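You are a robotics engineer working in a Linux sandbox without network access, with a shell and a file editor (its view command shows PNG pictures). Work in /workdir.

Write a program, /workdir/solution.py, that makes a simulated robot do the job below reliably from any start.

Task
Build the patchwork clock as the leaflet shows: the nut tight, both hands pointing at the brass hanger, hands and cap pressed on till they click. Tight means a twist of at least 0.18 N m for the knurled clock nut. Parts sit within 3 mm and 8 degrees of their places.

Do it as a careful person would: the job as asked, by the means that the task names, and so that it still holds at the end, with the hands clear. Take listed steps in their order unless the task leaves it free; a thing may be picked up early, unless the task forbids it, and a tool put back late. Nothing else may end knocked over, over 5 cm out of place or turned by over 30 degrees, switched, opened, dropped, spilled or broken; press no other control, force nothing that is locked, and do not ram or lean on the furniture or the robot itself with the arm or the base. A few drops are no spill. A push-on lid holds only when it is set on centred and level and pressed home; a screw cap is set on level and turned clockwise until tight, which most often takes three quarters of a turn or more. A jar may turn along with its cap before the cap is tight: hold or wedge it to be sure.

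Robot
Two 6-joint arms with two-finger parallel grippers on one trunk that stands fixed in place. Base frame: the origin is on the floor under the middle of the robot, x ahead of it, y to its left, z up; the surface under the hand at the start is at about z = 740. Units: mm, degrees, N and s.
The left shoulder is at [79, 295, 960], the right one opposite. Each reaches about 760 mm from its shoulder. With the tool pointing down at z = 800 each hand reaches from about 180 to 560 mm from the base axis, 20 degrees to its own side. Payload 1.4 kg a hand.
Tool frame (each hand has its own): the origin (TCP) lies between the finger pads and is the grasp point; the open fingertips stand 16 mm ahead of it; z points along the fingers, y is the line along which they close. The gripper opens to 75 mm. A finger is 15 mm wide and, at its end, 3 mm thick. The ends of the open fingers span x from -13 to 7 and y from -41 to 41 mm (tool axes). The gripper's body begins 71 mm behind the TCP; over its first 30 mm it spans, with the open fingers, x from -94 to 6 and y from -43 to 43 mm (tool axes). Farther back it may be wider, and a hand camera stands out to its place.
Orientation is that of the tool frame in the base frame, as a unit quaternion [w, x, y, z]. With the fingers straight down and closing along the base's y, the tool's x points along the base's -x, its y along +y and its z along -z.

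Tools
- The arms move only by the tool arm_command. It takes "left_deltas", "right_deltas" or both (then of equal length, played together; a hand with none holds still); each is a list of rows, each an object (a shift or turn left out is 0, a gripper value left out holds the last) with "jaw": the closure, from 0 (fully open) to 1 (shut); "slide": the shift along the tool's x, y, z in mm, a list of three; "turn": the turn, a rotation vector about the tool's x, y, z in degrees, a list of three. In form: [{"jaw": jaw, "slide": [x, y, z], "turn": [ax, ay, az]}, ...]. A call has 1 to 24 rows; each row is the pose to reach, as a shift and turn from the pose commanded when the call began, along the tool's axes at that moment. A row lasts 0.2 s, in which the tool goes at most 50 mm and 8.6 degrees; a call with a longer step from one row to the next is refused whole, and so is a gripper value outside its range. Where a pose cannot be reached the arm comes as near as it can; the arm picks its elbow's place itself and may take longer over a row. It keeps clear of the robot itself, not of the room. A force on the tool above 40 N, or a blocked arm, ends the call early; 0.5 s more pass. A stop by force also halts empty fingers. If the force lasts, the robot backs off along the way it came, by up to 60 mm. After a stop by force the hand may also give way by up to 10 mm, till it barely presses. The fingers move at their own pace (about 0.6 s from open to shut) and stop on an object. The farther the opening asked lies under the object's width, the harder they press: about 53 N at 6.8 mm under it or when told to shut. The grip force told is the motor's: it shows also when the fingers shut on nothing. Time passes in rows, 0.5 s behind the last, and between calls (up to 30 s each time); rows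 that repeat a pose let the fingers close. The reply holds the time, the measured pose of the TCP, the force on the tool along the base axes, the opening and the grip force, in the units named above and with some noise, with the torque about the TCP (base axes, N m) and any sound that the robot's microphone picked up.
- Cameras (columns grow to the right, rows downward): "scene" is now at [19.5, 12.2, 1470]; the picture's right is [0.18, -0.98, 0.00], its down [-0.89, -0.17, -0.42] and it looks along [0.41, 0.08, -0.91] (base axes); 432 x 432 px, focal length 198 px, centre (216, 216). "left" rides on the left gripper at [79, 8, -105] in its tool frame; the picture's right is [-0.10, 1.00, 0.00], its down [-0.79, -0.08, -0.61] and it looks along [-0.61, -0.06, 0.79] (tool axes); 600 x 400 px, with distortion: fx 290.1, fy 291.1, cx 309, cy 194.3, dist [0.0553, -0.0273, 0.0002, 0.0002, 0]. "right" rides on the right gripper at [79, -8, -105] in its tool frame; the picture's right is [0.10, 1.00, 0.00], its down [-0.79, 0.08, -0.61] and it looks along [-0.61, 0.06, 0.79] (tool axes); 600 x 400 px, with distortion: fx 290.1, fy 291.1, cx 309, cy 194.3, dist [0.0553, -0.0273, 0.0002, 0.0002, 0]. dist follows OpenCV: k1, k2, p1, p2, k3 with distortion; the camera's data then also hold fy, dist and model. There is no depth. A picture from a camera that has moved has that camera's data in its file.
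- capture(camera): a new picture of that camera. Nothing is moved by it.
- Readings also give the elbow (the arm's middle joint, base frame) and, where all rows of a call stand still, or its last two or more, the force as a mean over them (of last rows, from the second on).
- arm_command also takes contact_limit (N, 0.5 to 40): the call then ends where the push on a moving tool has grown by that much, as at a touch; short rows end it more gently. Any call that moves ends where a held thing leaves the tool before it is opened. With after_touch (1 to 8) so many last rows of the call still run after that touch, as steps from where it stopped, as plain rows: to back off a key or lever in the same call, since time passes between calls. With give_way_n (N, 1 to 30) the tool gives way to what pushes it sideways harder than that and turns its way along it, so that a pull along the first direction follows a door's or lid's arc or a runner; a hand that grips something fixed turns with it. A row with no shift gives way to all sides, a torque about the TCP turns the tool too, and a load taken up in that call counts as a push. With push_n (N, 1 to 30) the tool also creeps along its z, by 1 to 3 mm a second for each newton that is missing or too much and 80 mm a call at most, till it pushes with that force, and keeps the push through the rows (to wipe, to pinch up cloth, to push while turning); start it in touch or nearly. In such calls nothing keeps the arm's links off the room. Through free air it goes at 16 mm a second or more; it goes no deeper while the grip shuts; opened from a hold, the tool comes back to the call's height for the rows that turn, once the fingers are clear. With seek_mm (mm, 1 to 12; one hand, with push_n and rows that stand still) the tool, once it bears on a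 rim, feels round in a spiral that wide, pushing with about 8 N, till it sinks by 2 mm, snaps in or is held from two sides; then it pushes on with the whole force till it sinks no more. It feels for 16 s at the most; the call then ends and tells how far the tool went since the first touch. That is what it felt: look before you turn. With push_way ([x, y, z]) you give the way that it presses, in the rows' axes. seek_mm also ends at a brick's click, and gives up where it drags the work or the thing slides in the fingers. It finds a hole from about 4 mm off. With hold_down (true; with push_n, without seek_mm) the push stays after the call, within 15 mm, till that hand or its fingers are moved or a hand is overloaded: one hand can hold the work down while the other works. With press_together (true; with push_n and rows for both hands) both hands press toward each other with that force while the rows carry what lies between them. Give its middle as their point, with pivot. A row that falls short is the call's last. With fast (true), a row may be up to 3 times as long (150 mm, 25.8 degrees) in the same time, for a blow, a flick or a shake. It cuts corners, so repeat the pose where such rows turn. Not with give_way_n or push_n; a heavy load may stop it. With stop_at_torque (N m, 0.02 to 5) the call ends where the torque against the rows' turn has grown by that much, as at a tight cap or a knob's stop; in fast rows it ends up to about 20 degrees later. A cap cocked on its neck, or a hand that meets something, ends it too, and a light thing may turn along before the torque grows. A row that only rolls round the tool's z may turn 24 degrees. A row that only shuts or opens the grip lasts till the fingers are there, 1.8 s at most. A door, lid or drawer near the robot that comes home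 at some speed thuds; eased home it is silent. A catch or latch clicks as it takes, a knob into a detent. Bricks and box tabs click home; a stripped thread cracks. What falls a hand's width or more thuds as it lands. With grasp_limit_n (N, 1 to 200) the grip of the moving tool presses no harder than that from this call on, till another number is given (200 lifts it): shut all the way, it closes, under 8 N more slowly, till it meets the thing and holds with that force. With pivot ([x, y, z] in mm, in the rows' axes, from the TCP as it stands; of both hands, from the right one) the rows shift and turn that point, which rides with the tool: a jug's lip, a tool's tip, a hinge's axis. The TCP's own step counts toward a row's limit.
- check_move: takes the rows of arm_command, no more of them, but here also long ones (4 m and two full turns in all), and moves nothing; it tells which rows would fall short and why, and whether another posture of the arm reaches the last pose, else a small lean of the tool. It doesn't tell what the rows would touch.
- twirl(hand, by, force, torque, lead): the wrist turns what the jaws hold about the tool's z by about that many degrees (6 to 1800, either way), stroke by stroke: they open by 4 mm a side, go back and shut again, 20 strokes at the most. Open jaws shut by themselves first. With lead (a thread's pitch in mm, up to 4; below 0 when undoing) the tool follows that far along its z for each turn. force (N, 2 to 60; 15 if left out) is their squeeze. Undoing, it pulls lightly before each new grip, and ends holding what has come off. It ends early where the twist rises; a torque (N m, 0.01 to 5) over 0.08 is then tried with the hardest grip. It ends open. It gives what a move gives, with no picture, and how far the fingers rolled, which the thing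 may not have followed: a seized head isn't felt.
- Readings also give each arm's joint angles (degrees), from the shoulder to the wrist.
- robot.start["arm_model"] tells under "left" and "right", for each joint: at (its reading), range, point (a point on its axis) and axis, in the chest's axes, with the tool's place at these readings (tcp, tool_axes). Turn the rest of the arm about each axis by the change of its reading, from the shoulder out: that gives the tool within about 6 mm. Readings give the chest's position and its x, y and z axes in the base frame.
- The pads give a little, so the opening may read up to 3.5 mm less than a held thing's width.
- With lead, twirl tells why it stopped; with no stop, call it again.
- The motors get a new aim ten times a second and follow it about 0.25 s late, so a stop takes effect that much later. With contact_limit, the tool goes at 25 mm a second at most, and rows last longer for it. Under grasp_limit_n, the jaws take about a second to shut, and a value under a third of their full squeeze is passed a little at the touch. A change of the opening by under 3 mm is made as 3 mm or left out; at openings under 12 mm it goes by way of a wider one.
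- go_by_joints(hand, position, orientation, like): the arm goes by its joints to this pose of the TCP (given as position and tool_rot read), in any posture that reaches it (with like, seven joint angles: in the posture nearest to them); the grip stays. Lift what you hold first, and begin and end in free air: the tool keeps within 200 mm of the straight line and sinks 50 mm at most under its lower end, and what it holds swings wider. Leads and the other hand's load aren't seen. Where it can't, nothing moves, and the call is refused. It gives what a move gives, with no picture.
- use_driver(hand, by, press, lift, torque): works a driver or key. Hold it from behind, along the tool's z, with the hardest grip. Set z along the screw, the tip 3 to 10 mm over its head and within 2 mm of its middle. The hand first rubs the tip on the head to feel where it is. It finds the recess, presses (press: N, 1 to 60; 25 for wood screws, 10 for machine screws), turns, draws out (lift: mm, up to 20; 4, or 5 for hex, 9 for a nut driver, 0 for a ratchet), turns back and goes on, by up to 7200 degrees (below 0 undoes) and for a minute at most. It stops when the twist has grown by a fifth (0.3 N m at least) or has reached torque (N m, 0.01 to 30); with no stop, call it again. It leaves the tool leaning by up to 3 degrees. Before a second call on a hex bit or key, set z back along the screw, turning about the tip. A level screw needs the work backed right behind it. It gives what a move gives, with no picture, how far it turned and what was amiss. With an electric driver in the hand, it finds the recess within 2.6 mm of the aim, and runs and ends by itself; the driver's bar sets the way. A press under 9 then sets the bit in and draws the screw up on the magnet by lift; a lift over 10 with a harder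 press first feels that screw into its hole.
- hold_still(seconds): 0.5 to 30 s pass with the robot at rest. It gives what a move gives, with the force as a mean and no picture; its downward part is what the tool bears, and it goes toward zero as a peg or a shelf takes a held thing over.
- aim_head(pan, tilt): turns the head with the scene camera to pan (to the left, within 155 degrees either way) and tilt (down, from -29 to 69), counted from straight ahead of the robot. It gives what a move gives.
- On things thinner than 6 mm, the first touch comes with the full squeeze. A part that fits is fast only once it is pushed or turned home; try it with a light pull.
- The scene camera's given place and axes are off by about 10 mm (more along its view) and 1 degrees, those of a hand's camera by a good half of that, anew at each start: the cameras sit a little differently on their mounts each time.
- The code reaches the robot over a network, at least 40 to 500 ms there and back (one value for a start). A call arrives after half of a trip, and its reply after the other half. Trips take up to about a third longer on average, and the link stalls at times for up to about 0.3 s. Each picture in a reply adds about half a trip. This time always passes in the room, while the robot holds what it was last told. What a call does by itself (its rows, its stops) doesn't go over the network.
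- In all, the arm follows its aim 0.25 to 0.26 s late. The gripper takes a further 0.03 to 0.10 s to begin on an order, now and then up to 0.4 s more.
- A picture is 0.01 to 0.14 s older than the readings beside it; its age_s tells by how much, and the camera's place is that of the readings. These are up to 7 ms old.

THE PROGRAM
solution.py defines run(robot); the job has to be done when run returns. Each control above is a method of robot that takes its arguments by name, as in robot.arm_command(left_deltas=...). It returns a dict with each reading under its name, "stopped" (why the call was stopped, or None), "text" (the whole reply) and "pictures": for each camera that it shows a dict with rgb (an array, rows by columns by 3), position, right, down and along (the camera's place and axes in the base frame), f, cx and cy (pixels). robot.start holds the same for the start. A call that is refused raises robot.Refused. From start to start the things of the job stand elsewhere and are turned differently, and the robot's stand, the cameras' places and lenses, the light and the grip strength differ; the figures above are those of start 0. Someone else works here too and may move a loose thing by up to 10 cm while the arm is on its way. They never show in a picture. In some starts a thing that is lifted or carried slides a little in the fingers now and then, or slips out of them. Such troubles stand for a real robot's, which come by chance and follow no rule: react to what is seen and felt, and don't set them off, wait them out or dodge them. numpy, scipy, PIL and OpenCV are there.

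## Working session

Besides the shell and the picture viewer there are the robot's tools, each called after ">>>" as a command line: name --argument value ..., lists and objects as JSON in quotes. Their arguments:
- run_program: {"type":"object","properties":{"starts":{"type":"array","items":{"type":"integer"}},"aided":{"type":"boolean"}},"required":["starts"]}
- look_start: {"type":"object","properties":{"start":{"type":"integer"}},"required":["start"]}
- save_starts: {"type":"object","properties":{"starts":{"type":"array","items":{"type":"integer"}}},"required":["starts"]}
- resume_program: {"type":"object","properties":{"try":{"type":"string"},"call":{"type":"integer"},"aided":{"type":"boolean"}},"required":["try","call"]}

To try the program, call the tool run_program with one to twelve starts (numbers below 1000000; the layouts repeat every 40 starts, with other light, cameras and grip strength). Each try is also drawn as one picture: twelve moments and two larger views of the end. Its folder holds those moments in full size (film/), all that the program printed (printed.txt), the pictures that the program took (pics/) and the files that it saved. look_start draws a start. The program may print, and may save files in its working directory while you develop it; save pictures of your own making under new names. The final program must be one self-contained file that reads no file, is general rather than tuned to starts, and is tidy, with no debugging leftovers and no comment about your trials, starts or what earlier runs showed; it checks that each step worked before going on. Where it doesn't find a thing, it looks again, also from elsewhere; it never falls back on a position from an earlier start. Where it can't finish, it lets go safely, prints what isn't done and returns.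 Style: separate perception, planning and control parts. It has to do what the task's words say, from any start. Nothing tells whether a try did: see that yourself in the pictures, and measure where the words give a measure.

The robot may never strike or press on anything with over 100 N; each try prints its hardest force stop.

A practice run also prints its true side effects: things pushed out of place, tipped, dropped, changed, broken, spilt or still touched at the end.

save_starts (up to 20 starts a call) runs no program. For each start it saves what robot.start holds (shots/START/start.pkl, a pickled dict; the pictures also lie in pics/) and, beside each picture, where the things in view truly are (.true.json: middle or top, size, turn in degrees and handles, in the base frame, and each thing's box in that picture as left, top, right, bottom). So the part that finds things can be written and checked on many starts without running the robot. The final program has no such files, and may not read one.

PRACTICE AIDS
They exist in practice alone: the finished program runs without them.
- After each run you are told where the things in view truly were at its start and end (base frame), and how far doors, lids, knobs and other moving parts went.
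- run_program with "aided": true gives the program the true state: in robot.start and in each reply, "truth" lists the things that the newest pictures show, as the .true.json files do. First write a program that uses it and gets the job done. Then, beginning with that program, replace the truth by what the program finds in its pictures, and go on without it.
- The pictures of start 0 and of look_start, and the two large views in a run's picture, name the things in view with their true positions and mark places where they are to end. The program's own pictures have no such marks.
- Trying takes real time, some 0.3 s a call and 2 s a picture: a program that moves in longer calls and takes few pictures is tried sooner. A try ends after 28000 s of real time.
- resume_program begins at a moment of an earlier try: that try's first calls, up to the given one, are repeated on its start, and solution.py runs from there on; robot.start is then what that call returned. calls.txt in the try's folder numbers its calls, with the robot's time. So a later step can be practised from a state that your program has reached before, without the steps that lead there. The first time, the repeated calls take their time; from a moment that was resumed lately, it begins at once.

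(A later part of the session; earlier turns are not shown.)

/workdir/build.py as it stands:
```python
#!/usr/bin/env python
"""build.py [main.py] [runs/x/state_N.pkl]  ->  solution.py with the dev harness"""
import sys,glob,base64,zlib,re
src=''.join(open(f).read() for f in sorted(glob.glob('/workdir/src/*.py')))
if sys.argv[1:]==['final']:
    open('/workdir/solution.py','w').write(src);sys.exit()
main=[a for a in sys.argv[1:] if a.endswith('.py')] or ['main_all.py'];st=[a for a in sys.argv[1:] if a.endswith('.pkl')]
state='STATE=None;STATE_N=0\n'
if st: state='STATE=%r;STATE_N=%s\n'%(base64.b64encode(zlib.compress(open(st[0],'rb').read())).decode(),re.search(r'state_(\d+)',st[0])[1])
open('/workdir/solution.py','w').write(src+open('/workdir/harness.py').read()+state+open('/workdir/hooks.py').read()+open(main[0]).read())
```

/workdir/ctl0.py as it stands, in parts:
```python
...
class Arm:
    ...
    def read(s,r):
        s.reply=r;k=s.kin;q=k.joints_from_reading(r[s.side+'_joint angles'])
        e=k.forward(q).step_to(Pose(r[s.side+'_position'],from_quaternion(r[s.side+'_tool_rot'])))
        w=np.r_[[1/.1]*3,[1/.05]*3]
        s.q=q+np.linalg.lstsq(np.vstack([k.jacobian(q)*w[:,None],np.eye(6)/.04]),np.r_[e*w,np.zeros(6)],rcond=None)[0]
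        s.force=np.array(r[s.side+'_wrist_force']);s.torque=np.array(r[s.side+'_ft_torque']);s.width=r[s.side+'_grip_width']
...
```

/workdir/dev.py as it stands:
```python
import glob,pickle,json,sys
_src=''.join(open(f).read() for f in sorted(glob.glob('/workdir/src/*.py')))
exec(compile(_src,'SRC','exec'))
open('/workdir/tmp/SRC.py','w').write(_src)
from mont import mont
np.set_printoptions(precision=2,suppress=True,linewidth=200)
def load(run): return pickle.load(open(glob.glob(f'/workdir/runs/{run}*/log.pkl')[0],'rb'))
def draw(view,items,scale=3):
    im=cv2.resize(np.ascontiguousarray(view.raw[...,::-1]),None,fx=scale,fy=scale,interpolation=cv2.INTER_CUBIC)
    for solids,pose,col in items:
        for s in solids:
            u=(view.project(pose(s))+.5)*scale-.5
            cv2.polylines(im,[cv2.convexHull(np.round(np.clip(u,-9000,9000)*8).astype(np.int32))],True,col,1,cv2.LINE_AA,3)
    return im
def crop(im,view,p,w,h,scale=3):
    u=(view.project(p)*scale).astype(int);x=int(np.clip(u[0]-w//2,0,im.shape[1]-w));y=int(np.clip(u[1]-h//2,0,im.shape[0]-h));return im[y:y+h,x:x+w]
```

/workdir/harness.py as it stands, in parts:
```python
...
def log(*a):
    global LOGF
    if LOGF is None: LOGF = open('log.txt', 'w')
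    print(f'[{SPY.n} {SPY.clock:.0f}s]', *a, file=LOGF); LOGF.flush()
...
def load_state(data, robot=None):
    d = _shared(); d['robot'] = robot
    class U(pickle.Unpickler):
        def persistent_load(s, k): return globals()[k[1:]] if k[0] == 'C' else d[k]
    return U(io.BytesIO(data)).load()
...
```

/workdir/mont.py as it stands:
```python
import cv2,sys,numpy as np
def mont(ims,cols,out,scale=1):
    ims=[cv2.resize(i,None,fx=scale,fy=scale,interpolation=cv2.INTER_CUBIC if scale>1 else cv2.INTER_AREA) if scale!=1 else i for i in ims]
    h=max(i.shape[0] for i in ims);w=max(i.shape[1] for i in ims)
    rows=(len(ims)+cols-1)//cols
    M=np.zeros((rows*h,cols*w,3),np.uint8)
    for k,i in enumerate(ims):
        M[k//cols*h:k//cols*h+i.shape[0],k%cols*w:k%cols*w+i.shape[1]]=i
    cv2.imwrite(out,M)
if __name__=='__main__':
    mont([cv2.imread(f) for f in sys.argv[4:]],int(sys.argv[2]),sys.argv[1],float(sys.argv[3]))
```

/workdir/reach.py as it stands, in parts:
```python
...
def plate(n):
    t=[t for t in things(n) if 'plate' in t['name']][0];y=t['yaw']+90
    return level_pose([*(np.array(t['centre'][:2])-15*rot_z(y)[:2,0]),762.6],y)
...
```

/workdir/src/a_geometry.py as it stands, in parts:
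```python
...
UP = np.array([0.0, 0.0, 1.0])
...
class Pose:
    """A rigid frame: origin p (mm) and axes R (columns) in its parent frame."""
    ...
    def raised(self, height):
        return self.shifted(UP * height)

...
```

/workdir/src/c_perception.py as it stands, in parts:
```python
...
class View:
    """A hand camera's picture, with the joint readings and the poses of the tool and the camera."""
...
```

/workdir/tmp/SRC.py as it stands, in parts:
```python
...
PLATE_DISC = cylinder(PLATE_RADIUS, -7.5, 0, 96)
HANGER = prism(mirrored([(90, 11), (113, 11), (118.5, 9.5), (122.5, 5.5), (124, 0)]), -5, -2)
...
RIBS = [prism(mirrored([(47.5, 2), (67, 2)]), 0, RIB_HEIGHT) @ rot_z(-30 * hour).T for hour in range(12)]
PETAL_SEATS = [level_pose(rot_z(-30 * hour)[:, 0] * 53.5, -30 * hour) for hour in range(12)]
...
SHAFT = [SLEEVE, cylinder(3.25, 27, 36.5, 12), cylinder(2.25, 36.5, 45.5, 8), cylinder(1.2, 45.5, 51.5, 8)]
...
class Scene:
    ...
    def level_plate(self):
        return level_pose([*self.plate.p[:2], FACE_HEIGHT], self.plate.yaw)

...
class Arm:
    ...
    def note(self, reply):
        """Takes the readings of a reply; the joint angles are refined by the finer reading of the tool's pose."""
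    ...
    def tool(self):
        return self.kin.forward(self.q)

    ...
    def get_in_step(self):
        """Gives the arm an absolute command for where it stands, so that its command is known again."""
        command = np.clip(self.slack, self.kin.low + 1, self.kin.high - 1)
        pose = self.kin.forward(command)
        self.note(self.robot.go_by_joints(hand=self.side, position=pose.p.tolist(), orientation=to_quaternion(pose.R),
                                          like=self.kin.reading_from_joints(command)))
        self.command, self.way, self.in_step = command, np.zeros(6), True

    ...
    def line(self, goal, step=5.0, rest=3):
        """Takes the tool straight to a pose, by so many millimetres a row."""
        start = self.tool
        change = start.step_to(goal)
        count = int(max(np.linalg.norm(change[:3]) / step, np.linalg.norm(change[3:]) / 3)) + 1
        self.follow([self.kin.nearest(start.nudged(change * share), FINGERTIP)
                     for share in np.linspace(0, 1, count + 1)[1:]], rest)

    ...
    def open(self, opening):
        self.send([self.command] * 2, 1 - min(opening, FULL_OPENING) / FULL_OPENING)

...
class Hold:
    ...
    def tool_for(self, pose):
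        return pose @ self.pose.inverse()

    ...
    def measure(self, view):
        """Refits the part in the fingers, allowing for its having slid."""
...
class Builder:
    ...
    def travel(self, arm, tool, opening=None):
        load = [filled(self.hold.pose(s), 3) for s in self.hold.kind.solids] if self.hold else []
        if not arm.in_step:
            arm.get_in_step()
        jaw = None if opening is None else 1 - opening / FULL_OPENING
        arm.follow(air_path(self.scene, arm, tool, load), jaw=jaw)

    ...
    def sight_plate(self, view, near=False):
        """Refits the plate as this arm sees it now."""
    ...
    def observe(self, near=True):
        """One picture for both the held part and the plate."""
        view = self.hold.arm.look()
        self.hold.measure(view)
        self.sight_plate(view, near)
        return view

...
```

View /workdir/runs/010_start7/film.png

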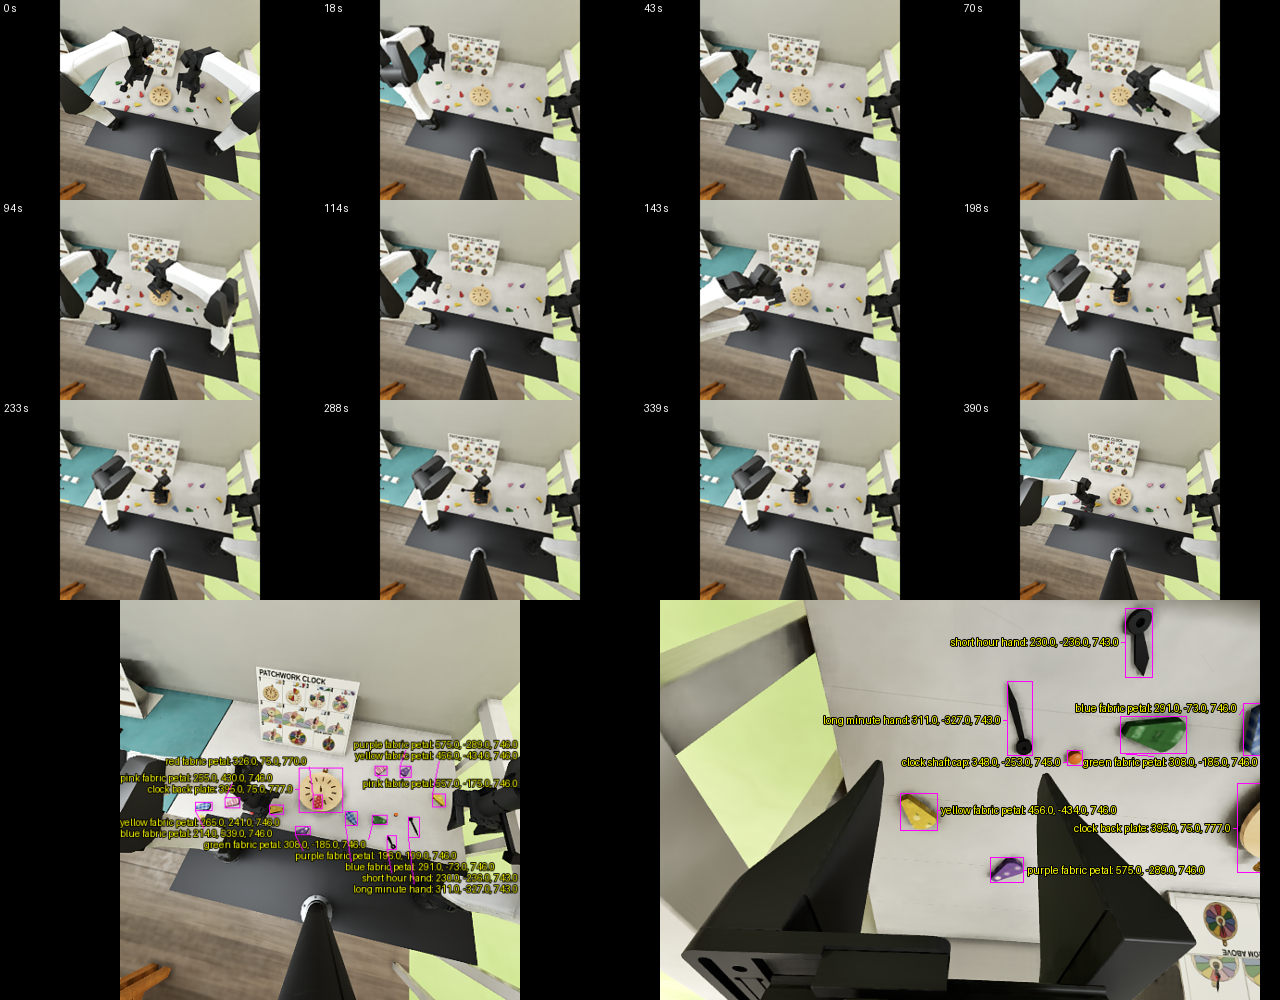

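```bash
cd /workdir && sed -i 's/(clock|left_|right_|chest|head pan|pictures?\\b)/(clock|left_|right_|chest|head pan|pictures?\\b|\\w+ joints allow)/' harness.py && grep -v "joints allow" runs/010_start7/log.txt | awk -F'[[ ]' '$2>=83' | grep -v "    fit\|  hold\|  plate" | cut -c1-170 | head -150
```

```text
[83 201s]  on seat [ 0.44 -0.33  7.93] rv[-0.39  0.08  0.11]
[84 203s]    nudge [ 0.    0.    0.   -0.45 -0.02  0.12] got [-0.05  0.08  0.04 -0.26  0.05 -0.03] F [-0.31  1.04  2.86]
[85 204s]    nudge [ 0.    0.    0.   -0.25  0.03  0.11] got [ 0.01  0.01 -0.01 -0.31  0.12  0.36] F [0.67 0.03 2.37]
[86 205s]    nudge [ 0.    0.    0.    0.07 -0.11 -0.25] got [ 0.   -0.    0.02  0.   -0.12 -0.13] F [1.24 0.53 3.73]
[87 206s]    nudge [ 0.    0.    0.    0.04  0.01 -0.12] got [ 0.02  0.   -0.   -0.   -0.01 -0.06] F [ 2.66 -0.2   3.56]
[88 208s]    nudge [ 0.    0.    0.    0.05 -0.01 -0.05] got [ 0.07  0.01  0.01 -0.   -0.02 -0.01] F [0.36 0.19 3.16]
[89 209s]    nudge [ 0.    0.    0.    0.04 -0.13  0.  ] got [-0.06 -0.02 -0.    0.    0.02 -0.08] F [0.42 0.67 3.01]
[90 209s]  on seat [-1.02  1.24  7.23] rv[-0.02  0.48 -0.17]
[91 211s]    nudge [ 0.    0.    0.    0.09  0.13 -0.15] got [-0.03  0.01 -0.01  0.01  0.22 -0.1 ] F [1.13 0.81 2.7 ]
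[92 212s]    nudge [ 0.    0.    0.    0.09 -0.02 -0.07] got [ 0.01  0.    0.01  0.   -0.13 -0.06] F [-0.03  1.23  2.7 ]
[93 214s]    nudge [ 0.    0.    0.    0.08  0.1  -0.  ] got [ 0.07  0.   -0.   -0.    0.02 -0.01] F [-0.29  0.65  2.67]
[94 215s]    nudge [ 0.    0.    0.    0.09 -0.05  0.05] got [-0.08 -0.01  0.01  0.01  0.    0.09] F [1.28 0.51 2.94]
[95 216s]    nudge [ 0.    0.    0.    0.07  0.1  -0.1 ] got [ 0.03  0.   -0.01 -0.    0.02 -0.08] F [-0.29  0.54  2.43]
[96 217s]    nudge [ 0.    0.    0.    0.08  0.02 -0.  ] got [ 0.08 -0.    0.01  0.01 -0.03  0.06] F [-0.24  0.48  3.31]
[97 219s]    nudge [ 0.    0.    0.    0.07 -0.11 -0.01] got [-0.11  0.   -0.04  0.05 -0.03 -0.07] F [0.39 0.54 3.02]
[98 219s]  on seat [-0.85  1.23  7.23] rv[-0.08  0.42  0.04]
[99 220s]    nudge [0.   0.   0.   0.09 0.13 0.07] got [-0.    0.01  0.   -0.01  0.14  0.1 ] F [-0.67  0.78  2.63]
[100 222s]    nudge [ 0.    0.    0.    0.09 -0.   -0.03] got [-0.03  0.01 -0.01  0.02  0.07 -0.11] F [-0.79  1.15  3.21]
[101 223s]    nudge [ 0.    0.    0.    0.08 -0.01  0.06] got [ 0.01  0.03 -0.01  0.02 -0.06  0.1 ] F [-1.23  1.55  2.72]
[102 224s]    nudge [ 0.    0.    0.    0.07  0.03 -0.04] got [-0.   -0.04  0.02 -0.01  0.06 -0.1 ] F [-0.2   0.56  2.18]
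[103 226s]    nudge [ 0.    0.    0.    0.06 -0.03  0.06] got [-0.01  0.03 -0.03  0.05 -0.13  0.09] F [-0.45  0.71  2.33]
[104 227s]    nudge [ 0.    0.    0.    0.05  0.11 -0.04] got [-0.01 -0.03  0.04 -0.04  0.12 -0.1 ] F [1.05 0.27 2.66]
[105 227s]  on seat [-0.69  1.14  7.3 ] rv[-0.28  0.45  0.02]
[106 229s]    nudge [0.   0.   0.   0.04 0.14 0.05] got [ 0.03  0.05 -0.05  0.07  0.01  0.11] F [-0.2   0.6   2.69]
[107 230s]    nudge [ 0.    0.    0.    0.03  0.08 -0.05] got [-0.01 -0.05  0.05 -0.07 -0.   -0.11] F [ 0.92 -0.34  2.7 ]
[108 231s]    nudge [0.   0.   0.   0.04 0.1  0.05] got [ 0.01  0.05 -0.05  0.07  0.    0.11] F [0.1  0.32 2.71]
[109 233s]    nudge [ 0.    0.    0.    0.03  0.08 -0.05] got [-0.04 -0.02  0.03  0.01  0.08 -0.05] F [-0.58  0.25  2.38]
[110 233s]  on seat [-0.6   1.2   7.18] rv[-0.3   0.46 -0.05]
[111 234s]    nudge [ 0.    0.    0.    0.04  0.18 -0.01] got [0. 0. 0. 0. 0. 0.] F [-0.84  0.56  2.45]
[112 236s]    nudge [ 0.    0.    0.    0.04  0.18 -0.01] got [-0.01  0.02 -0.04  0.03  0.04 -0.03] F [-0.81  0.15  2.62]
[113 237s]    nudge [0.   0.   0.   0.05 0.16 0.02] got [ 0.14  0.03 -0.01  0.02  0.03  0.06] F [-0.51  0.1   2.94]
[114 238s]    nudge [ 0.    0.    0.    0.06 -0.14  0.05] got [-0.13  0.03 -0.02  0.05 -0.21  0.05] F [-0.63  0.55  2.42]
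[115 240s]    nudge [ 0.    0.    0.    0.03  0.31 -0.08] got [-0.05  0.01  0.   -0.    0.18 -0.04] F [0.38 0.58 2.57]
[116 241s]    nudge [ 0.    0.    0.    0.03  0.23 -0.07] got [ 0.07 -0.    0.    0.   -0.02 -0.01] F [0.2  0.04 2.63]
[117 242s]    nudge [ 0.    0.    0.    0.02  0.1  -0.01] got [-0.05 -0.    0.    0.    0.02  0.02] F [0.17 0.26 2.85]
[118 244s]    nudge [0.   0.72 0.   0.   0.   0.  ] got [-0.02  0.03  0.    0.02  0.06 -0.01] F [-1.06  1.14  5.  ]
[118 244s]   sink left 3.93 [-0.37  0.88  6.76] rv[-0.48  0.41 -0.1 ]
[119 246s]    nudge [0.   0.69 0.   0.   0.   0.  ] got [-0.01  0.02  0.01 -0.01 -0.   -0.  ] F [-1.94  1.51  6.31]
[119 246s]   sink left 3.77 [-0.27  0.87  6.59] rv[-0.49  0.39 -0.1 ]
[122 249s]  on seat [ 0.47 -0.73  7.86] rv[-0.93  0.16 -0.11]
[123 251s]    nudge [ 0.    0.    0.   -0.54 -0.07 -0.12] got [-0.04 -0.03 -0.02 -0.21 -0.07 -0.12] F [-0.39  0.69 -2.97]
[124 252s]    nudge [ 0.    0.    0.   -0.31  0.08 -0.03] got [ 0.04 -0.   -0.03 -0.53  0.09 -0.01] F [ 0.31  0.24 -3.2 ]
[125 253s]    nudge [ 0.    0.    0.    0.26 -0.08  0.01] got [ 0.   -0.02  0.    0.02 -0.1  -0.  ] F [-0.03  0.5  -3.2 ]
[126 255s]    nudge [0.   0.   0.   0.25 0.02 0.02] got [-0.02 -0.   -0.06  0.21 -0.   -0.12] F [-0.33  0.86 -3.28]
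[127 256s]    nudge [0.   0.   0.   0.1  0.05 0.13] got [-0.02 -0.04  0.    0.24  0.1   0.1 ] F [-0.1   0.25 -3.31]
[128 257s]    nudge [ 0.    0.    0.   -0.14 -0.02  0.02] got [-0.    0.01 -0.22 -0.02  0.   -0.01] F [-1.05  0.81 -2.95]
[129 258s]    nudge [ 0.    0.    0.    0.15 -0.01  0.03] got [-0.03 -0.02 -0.    0.01  0.08  0.02] F [-0.04  0.31 -3.24]
[130 258s]  on seat [-2.76  1.79  9.87] rv[-0.51  0.77  0.29]
[131 260s]    nudge [ 0.    0.    0.    0.2  -0.12  0.29] got [-0.01  0.01 -0.11  0.49 -0.1   0.29] F [-0.25  0.28 -2.86]
[132 262s]    nudge [ 0.    0.    0.   -0.17  0.01 -0.01] got [-0.01 -0.05  0.04 -0.1   0.   -0.07] F [ 0.14  0.13 -2.37]
[133 263s]    nudge [ 0.    0.    0.   -0.1   0.02  0.05] got [0.08 0.01 0.01 0.   0.03 0.1 ] F [ 0.6  -0.29 -2.69]
[134 264s]    nudge [ 0.    0.    0.   -0.12 -0.16  0.01] got [-0.08 -0.01 -0.03 -0.01  0.01 -0.09] F [ 0.57 -0.13 -2.56]
[135 266s]    nudge [ 0.    0.    0.   -0.08 -0.02  0.05] got [-0.03 -0.02 -0.01  0.01 -0.01 -0.02] F [ 0.04  0.79 -2.3 ]
[136 267s]    nudge [ 0.    0.    0.   -0.08  0.06  0.05] got [ 0.05 -0.02 -0.   -0.47  0.09  0.08] F [ 0.78 -0.32 -2.06]
[137 268s]    nudge [ 0.    0.    0.    0.41 -0.12 -0.01] got [ 0.04  0.   -0.03  0.07 -0.12  0.01] F [ 0.68 -0.54 -3.05]
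[138 268s]  on seat [-4.06  2.66 10.96] rv[-0.33  1.1  -0.21]
[139 271s]    line miss [-1.66  0.21 -0.49  0.35  0.12 -0.31] F [ 0.21 -0.81  1.94]
[140 272s]    nudge [ 0.    0.    0.   -0.68  0.27 -0.27] got [ 0.03  0.1   0.04 -0.2   0.18 -0.08] F [-1.07  0.23  2.4 ]
[141 273s]    nudge [ 0.    0.    0.   -0.53  0.02 -0.17] got [ 0.    0.01 -0.03 -0.62  0.01 -0.13] F [-0.01 -0.06  2.08]
[142 274s]    nudge [ 0.    0.    0.    0.12  0.01 -0.04] got [-0.02 -0.02  0.06  0.16  0.17 -0.09] F [ 0.03 -0.03  1.75]
[143 276s]    nudge [ 0.    0.    0.   -0.11 -0.14  0.04] got [ 0.05  0.    0.11 -0.2  -0.19  0.01] F [ 0.04 -0.87  2.51]
[144 276s]  on seat [0.2  1.89 7.3 ] rv[-0.2   0.4  -0.14]
[145 278s]    nudge [ 0.    0.    0.   -0.02  0.49 -0.04] got [-0.02  0.01 -0.01 -0.02  0.19 -0.12] F [-0.16 -0.32  3.51]
[146 279s]    nudge [0.   0.   0.   0.01 0.34 0.07] got [-0.03 -0.   -0.    0.    0.09  0.08] F [-1.2  -0.15  3.41]
[147 280s]    nudge [ 0.    0.    0.    0.01  0.31 -0.03] got [ 0.06 -0.01  0.01 -0.03 -0.   -0.04] F [-1.14 -0.41  3.38]
[148 282s]    nudge [0.   0.   0.   0.02 0.2  0.05] got [ 0.05  0.05 -0.03  0.    0.06  0.09] F [-0.44 -0.96  3.44]
[149 283s]    nudge [ 0.    0.    0.    0.05  0.05 -0.01] got [0. 0. 0. 0. 0. 0.] F [-0.69 -0.97  3.66]
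[150 284s]    nudge [ 0.    0.    0.    0.05  0.05 -0.01] got [-0.05 -0.01  0.01  0.    0.07 -0.02] F [-0.97 -0.32  2.9 ]
[151 286s]    nudge [ 0.    0.    0.    0.04  0.07 -0.03] got [ 0.03 -0.01 -0.    0.    0.03 -0.08] F [ 0.2  -0.56  2.65]
[152 286s]  on seat [-0.09  1.78  7.21] rv[-0.22  0.45 -0.03]
[153 287s]    nudge [0.   0.   0.   0.04 0.4  0.05] got [-0.03 -0.    0.    0.    0.07  0.08] F [ 0.15 -0.87  2.83]
[154 288s]    nudge [ 0.    0.    0.    0.03  0.39 -0.05] got [ 0.07  0.01  0.   -0.01  0.   -0.07] F [-2.46  0.6   1.85]
[155 290s]    nudge [0.   0.   0.   0.04 0.26 0.06] got [-0.04 -0.01  0.   -0.    0.09  0.02] F [-1.26  0.08  2.54]
[156 291s]    nudge [0.   0.   0.   0.04 0.25 0.01] got [ 0.01  0.03  0.02 -0.01 -0.01  0.07] F [-1.96 -0.41  3.2 ]
[157 292s]    nudge [ 0.    0.    0.    0.03  0.24 -0.05] got [-0.03  0.01 -0.01  0.01  0.12 -0.16] F [-2.42  0.16  2.88]
[158 294s]    nudge [0.   0.   0.   0.03 0.19 0.09] got [-0.02 -0.02  0.   -0.02  0.06  0.02] F [-1.01 -0.55  3.34]
[159 295s]    nudge [0.   0.   0.   0.04 0.17 0.06] got [ 0.03  0.01 -0.01  0.02  0.04  0.04] F [-0.21 -1.3   3.67]
[160 297s]    nudge [0.   0.71 0.   0.   0.   0.  ] got [-0.03  0.05  0.   -0.03  0.06 -0.04] F [-1.31 -0.09  5.36]
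[160 297s]   sink left 3.81 [-0.62  0.78  6.65] rv[-0.6   0.66  0.03]
[161 298s]    nudge [0.   0.66 0.   0.   0.   0.  ] got [ 0.01  0.1  -0.05  0.09  0.4   0.03] F [-3.28  0.58  6.32]
[161 298s]   sink left 3.29 [-1.2  -0.59  6.14] rv[-1.    0.8   0.09]
[164 302s]  on seat [-0.67 -2.25  7.98] rv[-1.49  0.43  0.13]
[165 303s]    nudge [ 0.    0.    0.   -0.62 -0.75 -0.  ] got [-0.01 -0.04 -0.05 -0.17 -0.24  0.  ] F [-0.64 -0.21 -3.49]
[166 305s]    nudge [ 0.    0.    0.   -0.38 -0.47 -0.02] got [-0.06 -0.06 -0.02 -0.41 -0.43  0.03] F [-0.42  0.17 -3.24]
[167 306s]    nudge [ 0.    0.    0.    0.05  0.06 -0.08] got [ 0.04  0.01 -0.13  0.39  0.11 -0.09] F [-0.63  0.2  -3.47]
[168 307s]    nudge [ 0.    0.    0.   -0.18 -0.12  0.03] got [-0.07  0.03 -0.03 -0.02 -0.11  0.06] F [ 0.12  0.04 -3.19]
[169 309s]    nudge [ 0.    0.    0.   -0.13  0.11 -0.07] got [ 0.1  -0.06  0.01 -0.17  0.11 -0.03] F [ 0.88 -0.72 -2.4 ]
[170 310s]    nudge [ 0.    0.    0.    0.04 -0.18  0.02] got [ 0.04 -0.   -0.02  0.03 -0.11  0.07] F [ 0.73 -0.75 -2.98]
[171 311s]    nudge [ 0.    0.    0.    0.03 -0.14 -0.02] got [-0.08 -0.09  0.03 -0.04 -0.02 -0.1 ] F [ 1.92 -1.39 -3.03]
[172 311s]  on seat [-2.96  1.64 10.45] rv[-0.38  0.75  0.03]
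[173 314s]    line miss [-0.93 -0.36 -0.38  0.09 -0.04 -0.28] F [ 0.74 -1.23  1.75]
[174 315s]    nudge [ 0.    0.    0.   -0.46  0.28 -0.24] got [-0.01  0.02 -0.   -0.03  0.22 -0.18] F [-0.85  0.22  2.44]
[175 316s]    nudge [ 0.    0.    0.   -0.43  0.08 -0.06] got [ 0.01  0.02  0.   -0.33  0.03 -0.01] F [-0.84  0.02  2.56]
[176 318s]    nudge [ 0.    0.    0.   -0.1   0.04 -0.05] got [ 0.02  0.02 -0.01  0.02 -0.03  0.01] F [-1.1  -0.04  2.22]
[177 319s]    nudge [ 0.    0.    0.   -0.12  0.03 -0.04] got [-0.    0.05  0.08 -0.71  0.22 -0.03] F [-0.6   0.1   2.34]
[178 320s]    nudge [ 0.    0.    0.    0.5  -0.19 -0.02] got [ 0.02  0.01  0.04  0.   -0.1  -0.09] F [ 0.53 -1.03  2.47]
[179 321s]    nudge [ 0.    0.    0.    0.45 -0.12  0.08] got [ 0.02  0.05 -0.03  0.04  0.01  0.1 ] F [-0.81 -0.18  2.26]
[180 323s]    nudge [ 0.    0.    0.    0.44 -0.16 -0.01] got [ 0.03 -0.    0.01  0.   -0.07 -0.02] F [-0.35 -0.63  2.45]
[181 323s]  on seat [-2.38  2.71  7.51] rv[0.17 0.85 0.05]
[182 324s]    nudge [0.   0.   0.   0.48 0.12 0.08] got [-0.06 -0.03 -0.    0.08  0.17  0.02] F [-0.13 -0.21  1.86]
[183 326s]    nudge [0.   0.   0.   0.39 0.06 0.03] got [ 0.04  0.02  0.01 -0.01 -0.01 -0.01] F [-0.29 -0.32  2.46]
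[184 327s]    nudge [ 0.    0.    0.    0.4  -0.01  0.07] got [-0.   -0.02 -0.01  0.05  0.    0.01] F [ 0.92 -1.87  1.73]
[185 328s]    nudge [ 0.    0.    0.    0.36 -0.01  0.06] got [ 0.02  0.01  0.01  0.27 -0.01 -0.02] F [-0.91 -0.22  1.41]
[186 330s]    nudge [ 0.    0.    0.    0.07 -0.04  0.09] got [ 0.04 -0.   -0.04  0.27 -0.21  0.4 ] F [-0.92 -0.71  1.83]
[187 331s]    nudge [ 0.    0.    0.   -0.15  0.11 -0.29] got [ 0.02  0.04 -0.02 -0.21  0.01 -0.19] F [-1.15  0.27  2.68]
[188 332s]    nudge [ 0.    0.    0.    0.09  0.06 -0.09] got [-0.03  0.   -0.    0.03  0.07 -0.07] F [-0.73  0.15  2.96]
[189 332s]  on seat [-0.81  1.47  7.32] rv[-0.05  0.45 -0.14]
[190 334s]    nudge [ 0.    0.    0.    0.01  0.13 -0.12] got [ 0.04 -0.01  0.01 -0.02 -0.   -0.04] F [-0.5  -0.65  2.55]
[191 334s]  on seat [-0.82  1.41  7.33] rv[-0.11  0.42 -0.06]
[192 336s]    nudge [ 0.    0.    0.    0.02  0.1  -0.04] got [ 0.01  0.02 -0.01  0.01  0.01 -0.09] F [-1.64  0.16  2.6 ]
[193 337s]    nudge [0.   0.   0.   0.02 0.07 0.05] got [-0.04 -0.01  0.01 -0.03  0.1   0.02] F [-1.97  0.63  2.35]
[194 339s]    nudge [0.   0.77 0.   0.   0.   0.  ] got [-0.02  0.03 -0.    0.01  0.03  0.06] F [-2.38  0.8   4.74]
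[194 339s]   sink left 4.24 [-0.84  1.18  7.07] rv[-0.24  0.47 -0.07]
[195 340s]    nudge [0.   0.74 0.   0.   0.   0.  ] got [ 0.    0.07 -0.04  0.03  0.    0.  ] F [-3.29  1.41  6.92]
[195 340s]   sink left 3.99 [-0.8   1.14  6.81] rv[-0.27  0.43 -0.07]
[198 344s]  on seat [-0.21 -0.48  7.81] rv[-0.67  0.25  0.12]
[199 345s]    nudge [ 0.    0.    0.   -0.34 -0.05  0.12] got [-0.04 -0.1  -0.07  0.03 -0.11  0.03] F [ 0.   -0.1  -3.35]
[200 346s]    nudge [ 0.    0.    0.   -0.28  0.13  0.07] got [ 0.15 -0.   -0.02 -0.21  0.1  -0.02] F [-1.06  0.07 -3.04]
[201 348s]    nudge [ 0.    0.    0.   -0.04 -0.25  0.18] got [-0.15  0.   -0.02 -0.12 -0.08 -0.  ] F [-0.64  0.19 -3.18]
[202 349s]    nudge [0.   0.   0.   0.09 0.11 0.09] got [ 0.1   0.01 -0.31  0.48  0.1   0.3 ] F [-1.4   0.17 -3.16]
[203 350s]    nudge [ 0.    0.    0.   -0.   -0.18 -0.15] got [-0.06 -0.   -0.09  0.03 -0.08 -0.09] F [ 0.73 -0.5  -2.62]
[204 352s]    nudge [ 0.    0.    0.    0.07  0.01 -0.1 ] got [ 0.07 -0.01 -0.04  0.39 -0.04 -0.02] F [-0.03  0.12 -3.06]
[205 353s]    nudge [ 0.    0.    0.   -0.27 -0.09 -0.03] got [ 0.   -0.03  0.03 -0.11 -0.01 -0.01] F [ 0.28 -0.81 -2.68]
[206 353s]  on seat [-1.98  0.52 10.46] rv[-0.43  0.44 -0.01]
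[207 355s]    line miss [-0.05 -1.14  0.72  0.08 -0.07 -0.26] F [ 0.45 -1.58  2.04]
[208 357s]    nudge [ 0.    0.    0.   -0.32  0.31 -0.21] got [ 0.02 -0.03  0.2  -0.37  0.27 -0.13] F [ 0.23 -1.1   2.27]
[209 358s]    nudge [ 0.    0.    0.   -0.2   0.   -0.08] got [ 0.01  0.01  0.01 -0.    0.    0.01] F [ 0.15 -0.76  2.21]
[210 359s]    nudge [ 0.    0.    0.   -0.21 -0.02 -0.08] got [-0.01  0.08  0.01 -0.09 -0.   -0.01] F [-0.89  0.33  2.26]
[211 361s]    nudge [ 0.    0.    0.   -0.13  0.   -0.08] got [ 0.03  0.    0.21 -0.48 -0.07 -0.12] F [ 0.31 -0.6   2.44]
[212 362s]    nudge [0.   0.   0.   0.1  0.01 0.06] got [-0.02  0.    0.02  0.04  0.07  0.12] F [ 0.1  -1.04  1.82]
[213 362s]  on seat [-1.18  1.65  7.75] rv[ 0.04  0.45 -0.17]
[214 364s]    nudge [ 0.    0.    0.    0.12  0.32 -0.11] got [ 0.05  0.02 -0.01  0.29  0.13 -0.11] F [-1.04  0.08  1.58]
[215 365s]    nudge [ 0.    0.    0.   -0.16  0.1   0.03] got [-0.03  0.02 -0.01  0.02  0.1   0.12] F [-1.43  0.02  2.36]
[216 366s]    nudge [ 0.    0.    0.   -0.16  0.05 -0.1 ] got [ 0.03 -0.04  0.11 -0.11  0.17 -0.11] F [-1.    0.72  2.24]
[217 368s]    nudge [ 0.    0.    0.   -0.18 -0.18  0.02] got [-0.04  0.    0.   -0.   -0.06  0.05] F [-0.63  0.11  2.09]
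[218 369s]    nudge [ 0.    0.    0.   -0.18 -0.05 -0.05] got [ 0.01  0.04 -0.01 -0.2  -0.08 -0.04] F [ 0.49 -0.54  2.9 ]
[219 369s]  on seat [-1.56 -0.05  7.14] rv[-0.3   0.59 -0.04]
[220 370s]    nudge [ 0.    0.    0.    0.02 -0.16 -0.07] got [-0.02  0.01 -0.01  0.07 -0.04  0.03] F [ 0.17 -0.32  1.92]
[221 372s]    nudge [ 0.    0.    0.   -0.04 -0.1  -0.11] got [ 0.08  0.03  0.   -0.01 -0.29 -0.01] F [-1.97  0.46  2.09]
[222 372s]  on seat [-0.81  0.53  7.05] rv[ 0.02  0.25 -0.26]
[223 374s]    nudge [ 0.    0.    0.   -0.04  0.14 -0.25] got [ 0.03  0.    0.02 -0.04  0.08 -0.12] F [-1.5   0.54  2.11]
[224 375s]    nudge [0.   0.73 0.   0.   0.   0.  ] got [-0.11  0.27  0.02  0.02  0.29 -0.36] F [-0.36  0.35  3.13]
[224 375s]   sink left 2.48 [ 0.04 -0.68  5.29] rv[-0.44  0.08  0.17]
[225 377s]    nudge [0.   0.43 0.   0.   0.   0.  ] got [ 0.12  0.53 -0.04 -0.25 -0.08 -0.06] F [-0.44 -0.54  2.94]
[225 377s]   sink left -0.29 [ 0.02 -1.24  2.51] rv[-0.52 -0.18  0.34]
[226 379s]    line miss [ 0.5  -0.77  3.49 -0.16 -0.19 -0.08] F [0.8 0.4 6.6]
[226 379s] RELEASE
[231 386s]  SEATED True
[231 386s] CHECKPOINT 231 plan red petal
[231 386s] PLAN ('red petal', 'left', 'lean', 20, 'exact', True, 'from', array([214.62, 329.2 , 740.  ]), 'to', array([439.63,  77.21, 762.6 ]), 'seat', 'q', array([ 18.,
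```

```bash
cd /workdir && cat >> dev.py <<'EOF'
exec(open('/workdir/harness.py').read())
def replies(run):
    f=open(glob.glob(f'/workdir/runs/{run}*/replies.pkl')[0],'rb');out={}
    while True:
        try: n,name,kw,r=pickle.load(f)
        except EOFError: return out
        r['name'],r['kw']=name,kw;out[n]=r
def state(run,n): return load_state(open(glob.glob(f'/workdir/runs/{run}*/state_{n}.pkl')[0],'rb').read())
def view_of(arm,r):
    arm.note(r);p=dict(r['pictures'][arm.side]);p['rgb']=cv2.imdecode(p['rgb'],1)
    return View(p,arm.reading,arm.tool,arm.mount,arm.opening,arm.white)
EOF
python - <<'EOF'
from dev import *
R=replies('010')
for n in (77,83,90,98,191,222,225,231):
    print(n,R[n]['name'],[(t['name'][:9],t['centre'],t['yaw'],t['size']) for t in R[n].get('truth',[]) if 'red' in t['name'] or 'plate' in t['name']])
print(R[83]['truth'][:2]);print(R[232]['text'])
EOF
tail -30 runs/010_start7/log.txt | head -8 | cut -c1-300
```

```text
77 capture [('clock bac', [395.0, 75.0, 777.0], -90.0, [188.0, 218.0, 74.0]), ('red fabri', [364.0, 242.0, 746.0], 121.0, [37.0, 59.0, 12.0]), ('red fabri', [211.0, 321.0, 746.0], -95.0, [37.0, 59.0, 12.0])]
83 capture [('clock bac', [395.0, 75.0, 777.0], -90.0, [188.0, 218.0, 74.0]), ('red fabri', [326.0, 74.0, 777.0], 90.0, [37.0, 59.0, 12.0]), ('red fabri', [211.0, 321.0, 746.0], -95.0, [37.0, 59.0, 12.0])]
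90 capture [('clock bac', [395.0, 75.0, 777.0], -90.0, [188.0, 218.0, 74.0]), ('red fabri', [328.0, 73.0, 776.0], 89.0, [37.0, 59.0, 12.0]), ('red fabri', [211.0, 321.0, 746.0], -95.0, [37.0, 59.0, 12.0])]
98 capture [('clock bac', [395.0, 75.0, 777.0], -90.0, [188.0, 218.0, 74.0]), ('red fabri', [327.0, 73.0, 776.0], 89.0, [37.0, 59.0, 12.0]), ('red fabri', [211.0, 321.0, 746.0], -95.0, [37.0, 59.0, 12.0])]
191 capture [('clock bac', [395.0, 75.0, 777.0], -90.0, [188.0, 218.0, 74.0]), ('red fabri', [327.0, 73.0, 776.0], 89.0, [37.0, 59.0, 12.0]), ('red fabri', [211.0, 321.0, 746.0], -95.0, [37.0, 59.0, 12.0])]
222 capture [('clock bac', [395.0, 75.0, 777.0], -90.0, [188.0, 218.0, 74.0]), ('red fabri', [327.0, 74.0, 776.0], 89.0, [37.0, 59.0, 12.0]), ('red fabri', [211.0, 321.0, 746.0], -95.0, [37.0, 59.0, 12.0])]
225 arm_command [('clock bac', [395.0, 75.0, 777.0], -90.0, [188.0, 218.0, 74.0]), ('red fabri', [326.0, 75.0, 771.0], 90.0, [37.0, 59.0, 12.0]), ('red fabri', [211.0, 321.0, 746.0], -95.0, [37.0, 59.0, 12.0])]
231 capture [('clock bac', [395.0, 75.0, 777.0], -90.0, [188.0, 218.0, 74.0]), ('red fabri', [326.0, 75.0, 770.0], 90.0, [37.0, 59.0, 12.0]), ('red fabri', [211.0, 321.0, 746.0], -95.0, [37.0, 59.0, 12.0])]
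[{'name': 'clock back plate', 'centre': [395.0, 75.0, 777.0], 'size': [188.0, 218.0, 74.0], 'yaw': -90.0, 'tilt': 0, 'foot_top_z': [740.0, 814.0]}, {'name': 'red fabric petal', 'centre': [326.0, 74.0, 777.0], 'size': [37.0, 59.0, 12.0], 'yaw': 90.0, 'tilt': 1, 'foot_top_z': [770.0, 783.0]}]
clock: 390.3
left_position: [222.6, 277.2, 808.9]
left_tool_rot: [0.103, 0.729, 0.66, -0.149]
left_wrist_force: [-4.7, 0.8, 0.3]
left_ft_torque: [0.08, 0.01, -0.07]
left_grip_width: 72.1
left_gripper_force: 0.0
left_joint angles: [2.1, -6.3, 0.0, 152.1, 38.5, 69.5, -94.4]
left_elbow: [50.9, 300.0, 1222.0]
left hand out of reach, approached as far as the arm can: row 19 (row 19: the arm would meet the robot's body; short by 13.0 mm and 1.0 degrees)
right_position: [258.3, -382.6, 930.9]
right_tool_rot: [0.01, -0.002, 1.0, -0.001]
right_wrist_force: [0.0, 0.0, -0.6]
right_ft_torque: [-0.04, -0.02, -0.01]
right_grip_width: 75.1
right_gripper_force: 0.1
right_joint angles: [-19.0, -3.4, 0.0, 118.9, 63.4, 89.7, -19.2]
right_elbow: [63.9, -301.1, 1224.0]
left joints allow a turn about the tool's z of: [10.0, -180.0]
chest position: [-0.1, 0.0, 960.1]
chest axes: [[1.0, 0.0, 0.0], [0.0, 1.0, 0.0], [0.0, 0.0, 1.0]]
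head pan, tilt: [10.5, 65.6]
stops so far: 1
stopped in row 19 (left hand): the arm was blocked (arm near the robot's body); the commanded pose is now the measured one
    ~~~~^^^
  File "solution.py", line 1627, in main
    step()
    ~~~~^^
  File "solution.py", line 1504, in <lambda>
    yield f"the {kind.name}s", lambda: self.mount(kind, PETAL_SEATS[hour::6])
                                       ~~~~~~~~~~^^^^^^^^^^^^^^^^^^^^^^^^^^^^
  File "solution.py", line 1494, in mount
```

```bash
cd /workdir && cat > t8.py <<'EOF'
from dev import *
R=replies('010');b=state('010',79);arm=b.hold.arm
ims=[]
for n in (81,222,231):
    v=view_of(arm,R[n])
    if n==231: b.scene.built.append((b.hold.kind,PETAL_SEATS[6]));h=b.hold;b.hold=None
    else: b.hold.measure(v)
    b.sight_plate(v,n!=81);b.sight_plate(v,True)
    it=[([PLATE_DISC,HANGER,*RIBS,*SHAFT],b.scene.plate,(0,255,0))]
    it.append((b.hold.kind.solids,b.hold.where,(255,255,0)) if b.hold else (h.kind.solids,b.scene.plate@PETAL_SEATS[6],(255,255,0)))
    cv2.imwrite(f'tmp/o{n}.png',draw(v,it,3))
EOF
python t8.py
```

```text
Traceback (most recent call last):
  File "/workdir/t8.py", line 5, in <module>
    v=view_of(arm,R[n])
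  File "/workdir/dev.py", line 26, in view_of
    arm.note(r);p=dict(r['pictures'][arm.side]);p['rgb']=cv2.imdecode(p['rgb'],1)
    ~~~~~~~~^^^
  File "SRC", line 1058, in note
KeyError: 'left_joint angles'
```

View /workdir/tmp/o222.png

```text
The path /workdir/tmp/o222.png does not exist. Please provide a valid path.
```

```bash
cd /workdir && python - <<'EOF'
s=open('dev.py').read()
s=s.replace("r['name'],r['kw']=name,kw;out[n]=r","r['name'],r['kw']=name,kw\n        if name=='capture': r={**{k:v for k,v in out[n-1].items() if k.startswith(('left','right'))},**r}\n        out[n]=r")
open('dev.py','w').write(s)
EOF
python t8.py && python -c "
from dev import *
R=replies('010');f=open('runs/010_start7/replies.pkl','rb')
for i in range(3): x=pickle.load(f)
print(x[1],x[3].keys(),x[3]['text'],{k:v for k,v in x[3]['pictures']['left'].items() if k!='rgb'})"
```

```text
Traceback (most recent call last):
  File "<string>", line 5, in <module>
    print(x[1],x[3].keys(),x[3]['text'],{k:v for k,v in x[3]['pictures']['left'].items() if k!='rgb'})
                                                        ~~~~~~~~~~~~~~~~^^^^^^^^
KeyError: 'left'
```

View /workdir/tmp/o222.png

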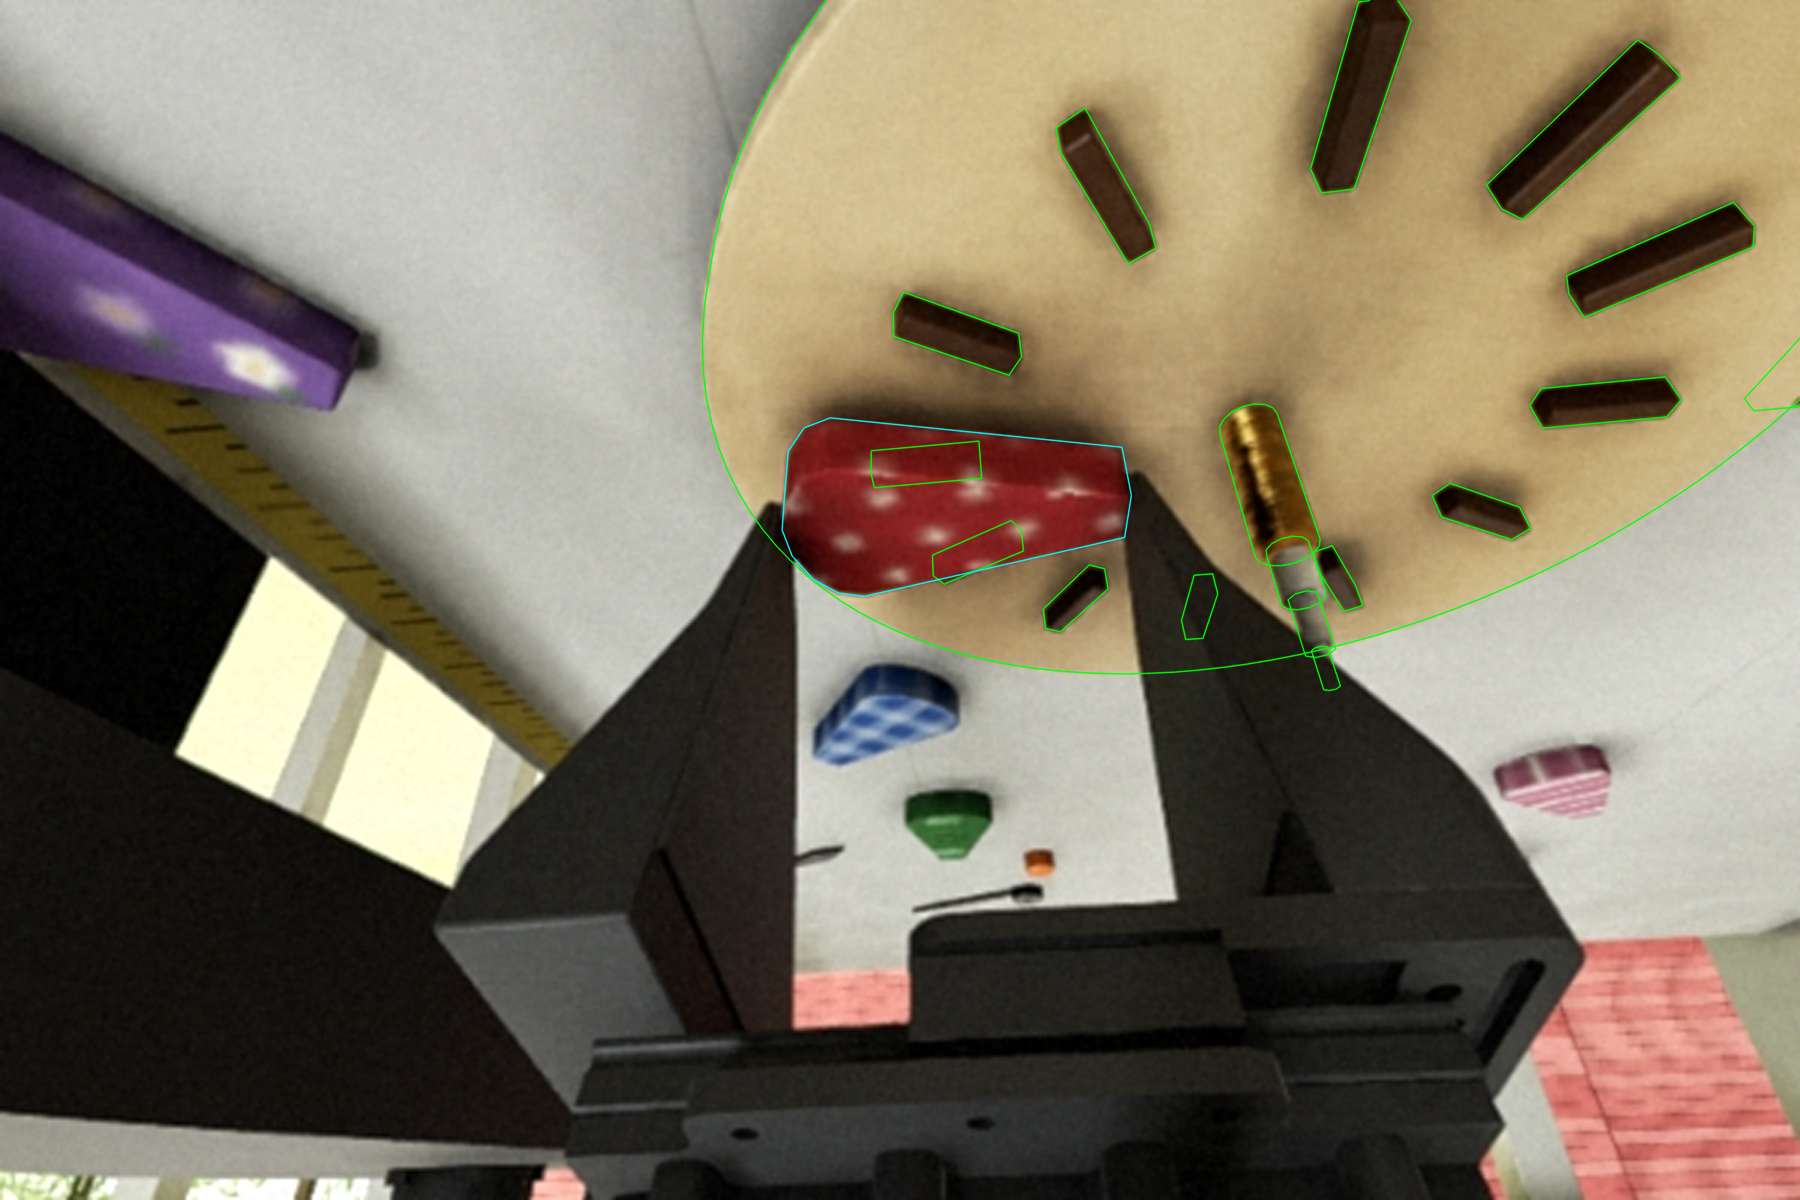

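```bash
cd /workdir && cat > main2.py <<'EOF'
def tru():
    T=SPY.truth
    return [(t['name'][:5],t['centre'],t['yaw'],t['tilt']) for t in T if 'plate' in t['name'] or ('petal' in t['name'] and t['centre'][2]>755)]
def main(b):
    hold,arm,scene=b.hold,b.hold.arm,b.scene
    seat=PETAL_SEATS[6]
    b.travel(arm, hold.tool_for(scene.level_plate@seat.raised(30)));b.observe(near=False)
    for off,push in (((2,0),3),((0,2),3),((-2,-2),3),((1,-2),6)):
        arm.line(hold.tool_for(scene.plate@seat@Pose([*off,11])));b.observe()
        arm.line(hold.tool_for(scene.plate@seat@Pose([*off,6.5])),1.5);b.observe();log('TRUTH',tru())
        t=SPY.clock
        r=SPY.arm_command(left_deltas=[{}]*2,push_n=push,seek_mm=4,push_way=(arm.tool.R.T@-UP).tolist())
        arm.note(r);log('SEEK',off,push,SPY.clock-t,arm.force);b.observe();log('TRUTH',tru())
        arm.command=arm.slack
        r=SPY.arm_command(left_deltas=[{'slide':(arm.tool.R.T@UP*h).tolist()} for h in (5,10,15,20,25,30,35)]);arm.note(r)
        arm.get_in_step();b.observe()
EOF
./build.py main2.py runs/010_start7/state_79.pkl
```

```text
(no output)
```

>>> resume_program --try "runs/010_start7" --call 79 --aided true

```text
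start 7: the program ran to its end; ended at 300 s after 38 calls; force stops 0; side effects: dp petal is still touched; picture: runs/011_start7/film.png
truly, at the start (base frame, mm): clock back plate middle [395.0, 75.0, 777.0], turned -90.0 degrees; red fabric petal middle [364.0, 242.0, 746.0], turned 121.0 degrees; yellow fabric petal middle [265.0, 241.0, 746.0], turned 11.0 degrees; green fabric petal middle [308.0, -185.0, 746.0], turned -2.0 degrees; blue fabric petal middle [214.0, 539.0, 746.0], turned -158.0 degrees; purple fabric petal middle [196.0, 109.0, 746.0], turned 51.0 degrees; pink fabric petal middle [557.0, -175.0, 746.0], turned 39.0 degrees; red fabric petal middle [211.0, 321.0, 746.0], turned -95.0 degrees; yellow fabric petal middle [456.0, -434.0, 746.0], turned -57.0 degrees; green fabric petal middle [435.0, 480.0, 746.0], turned 29.0 degrees; blue fabric petal middle [291.0, -73.0, 746.0], turned -45.0 degrees; purple fabric petal middle [575.0, -289.0, 746.0], turned 53.0 degrees; pink fabric petal middle [255.0, 430.0, 746.0], turned -141.0 degrees; centre medallion middle [413.0, 385.0, 744.0], turned -135.0 degrees; knurled clock nut middle [319.0, 345.0, 744.0], turned -4.0 degrees; short hour hand middle [230.0, -236.0, 743.0], turned -57.0 degrees
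truly, at the end (base frame, mm): clock back plate middle [383.0, 82.0, 777.0], turned -94.0 degrees; red fabric petal middle [308.0, 91.0, 778.0], turned 88.0 degrees; yellow fabric petal middle [265.0, 241.0, 746.0], turned 11.0 degrees; green fabric petal middle [308.0, -185.0, 746.0], turned -2.0 degrees; purple fabric petal middle [196.0, 109.0, 746.0], turned 51.0 degrees; pink fabric petal middle [557.0, -175.0, 746.0], turned 39.0 degrees; red fabric petal middle [211.0, 321.0, 746.0], turned -95.0 degrees; yellow fabric petal middle [456.0, -434.0, 746.0], turned -57.0 degrees; blue fabric petal middle [291.0, -73.0, 746.0], turned -45.0 degrees; purple fabric petal middle [575.0, -289.0, 746.0], turned 53.0 degrees; pink fabric petal middle [255.0, 430.0, 746.0], turned -141.0 degrees; centre medallion middle [413.0, 385.0, 744.0], turned -135.0 degrees; knurled clock nut middle [319.0, 345.0, 744.0], turned -4.0 degrees; short hour hand middle [230.0, -236.0, 743.0], turned -57.0 degrees; long minute hand middle [311.0, -327.0, 743.0], turned 115.0 degrees; clock shaft cap middle [348.0, -253.0, 745.0], turned 38.0 degrees
Traceback (most recent call last):
  File "solution.py", line 1618, in run
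    main(B)
    ~~~~^^^
  File "solution.py", line 1639, in main
    arm.get_in_step();b.observe()
                      ~~~~~~~~~^^
  File "solution.py", line 1571, in w
    try: r = f(*a, **k)
             ~^^^^^^^^^
  File "solution.py", line 1371, in observe
    self.sight_plate(view, near)
    ~~~~~~~~~~~~~~~~^^^^^^^^^^^^
  File "solution.py", line 1571, in w
    try: r = f(*a, **k)
             ~^^^^^^^^^
  File "solution.py", line 1364, in sight_plate
    raise Trouble("the plate is not where it was")
<run_path>.Trouble: the plate is not where it was

calls 117 clock 299.8 cpu 3
```

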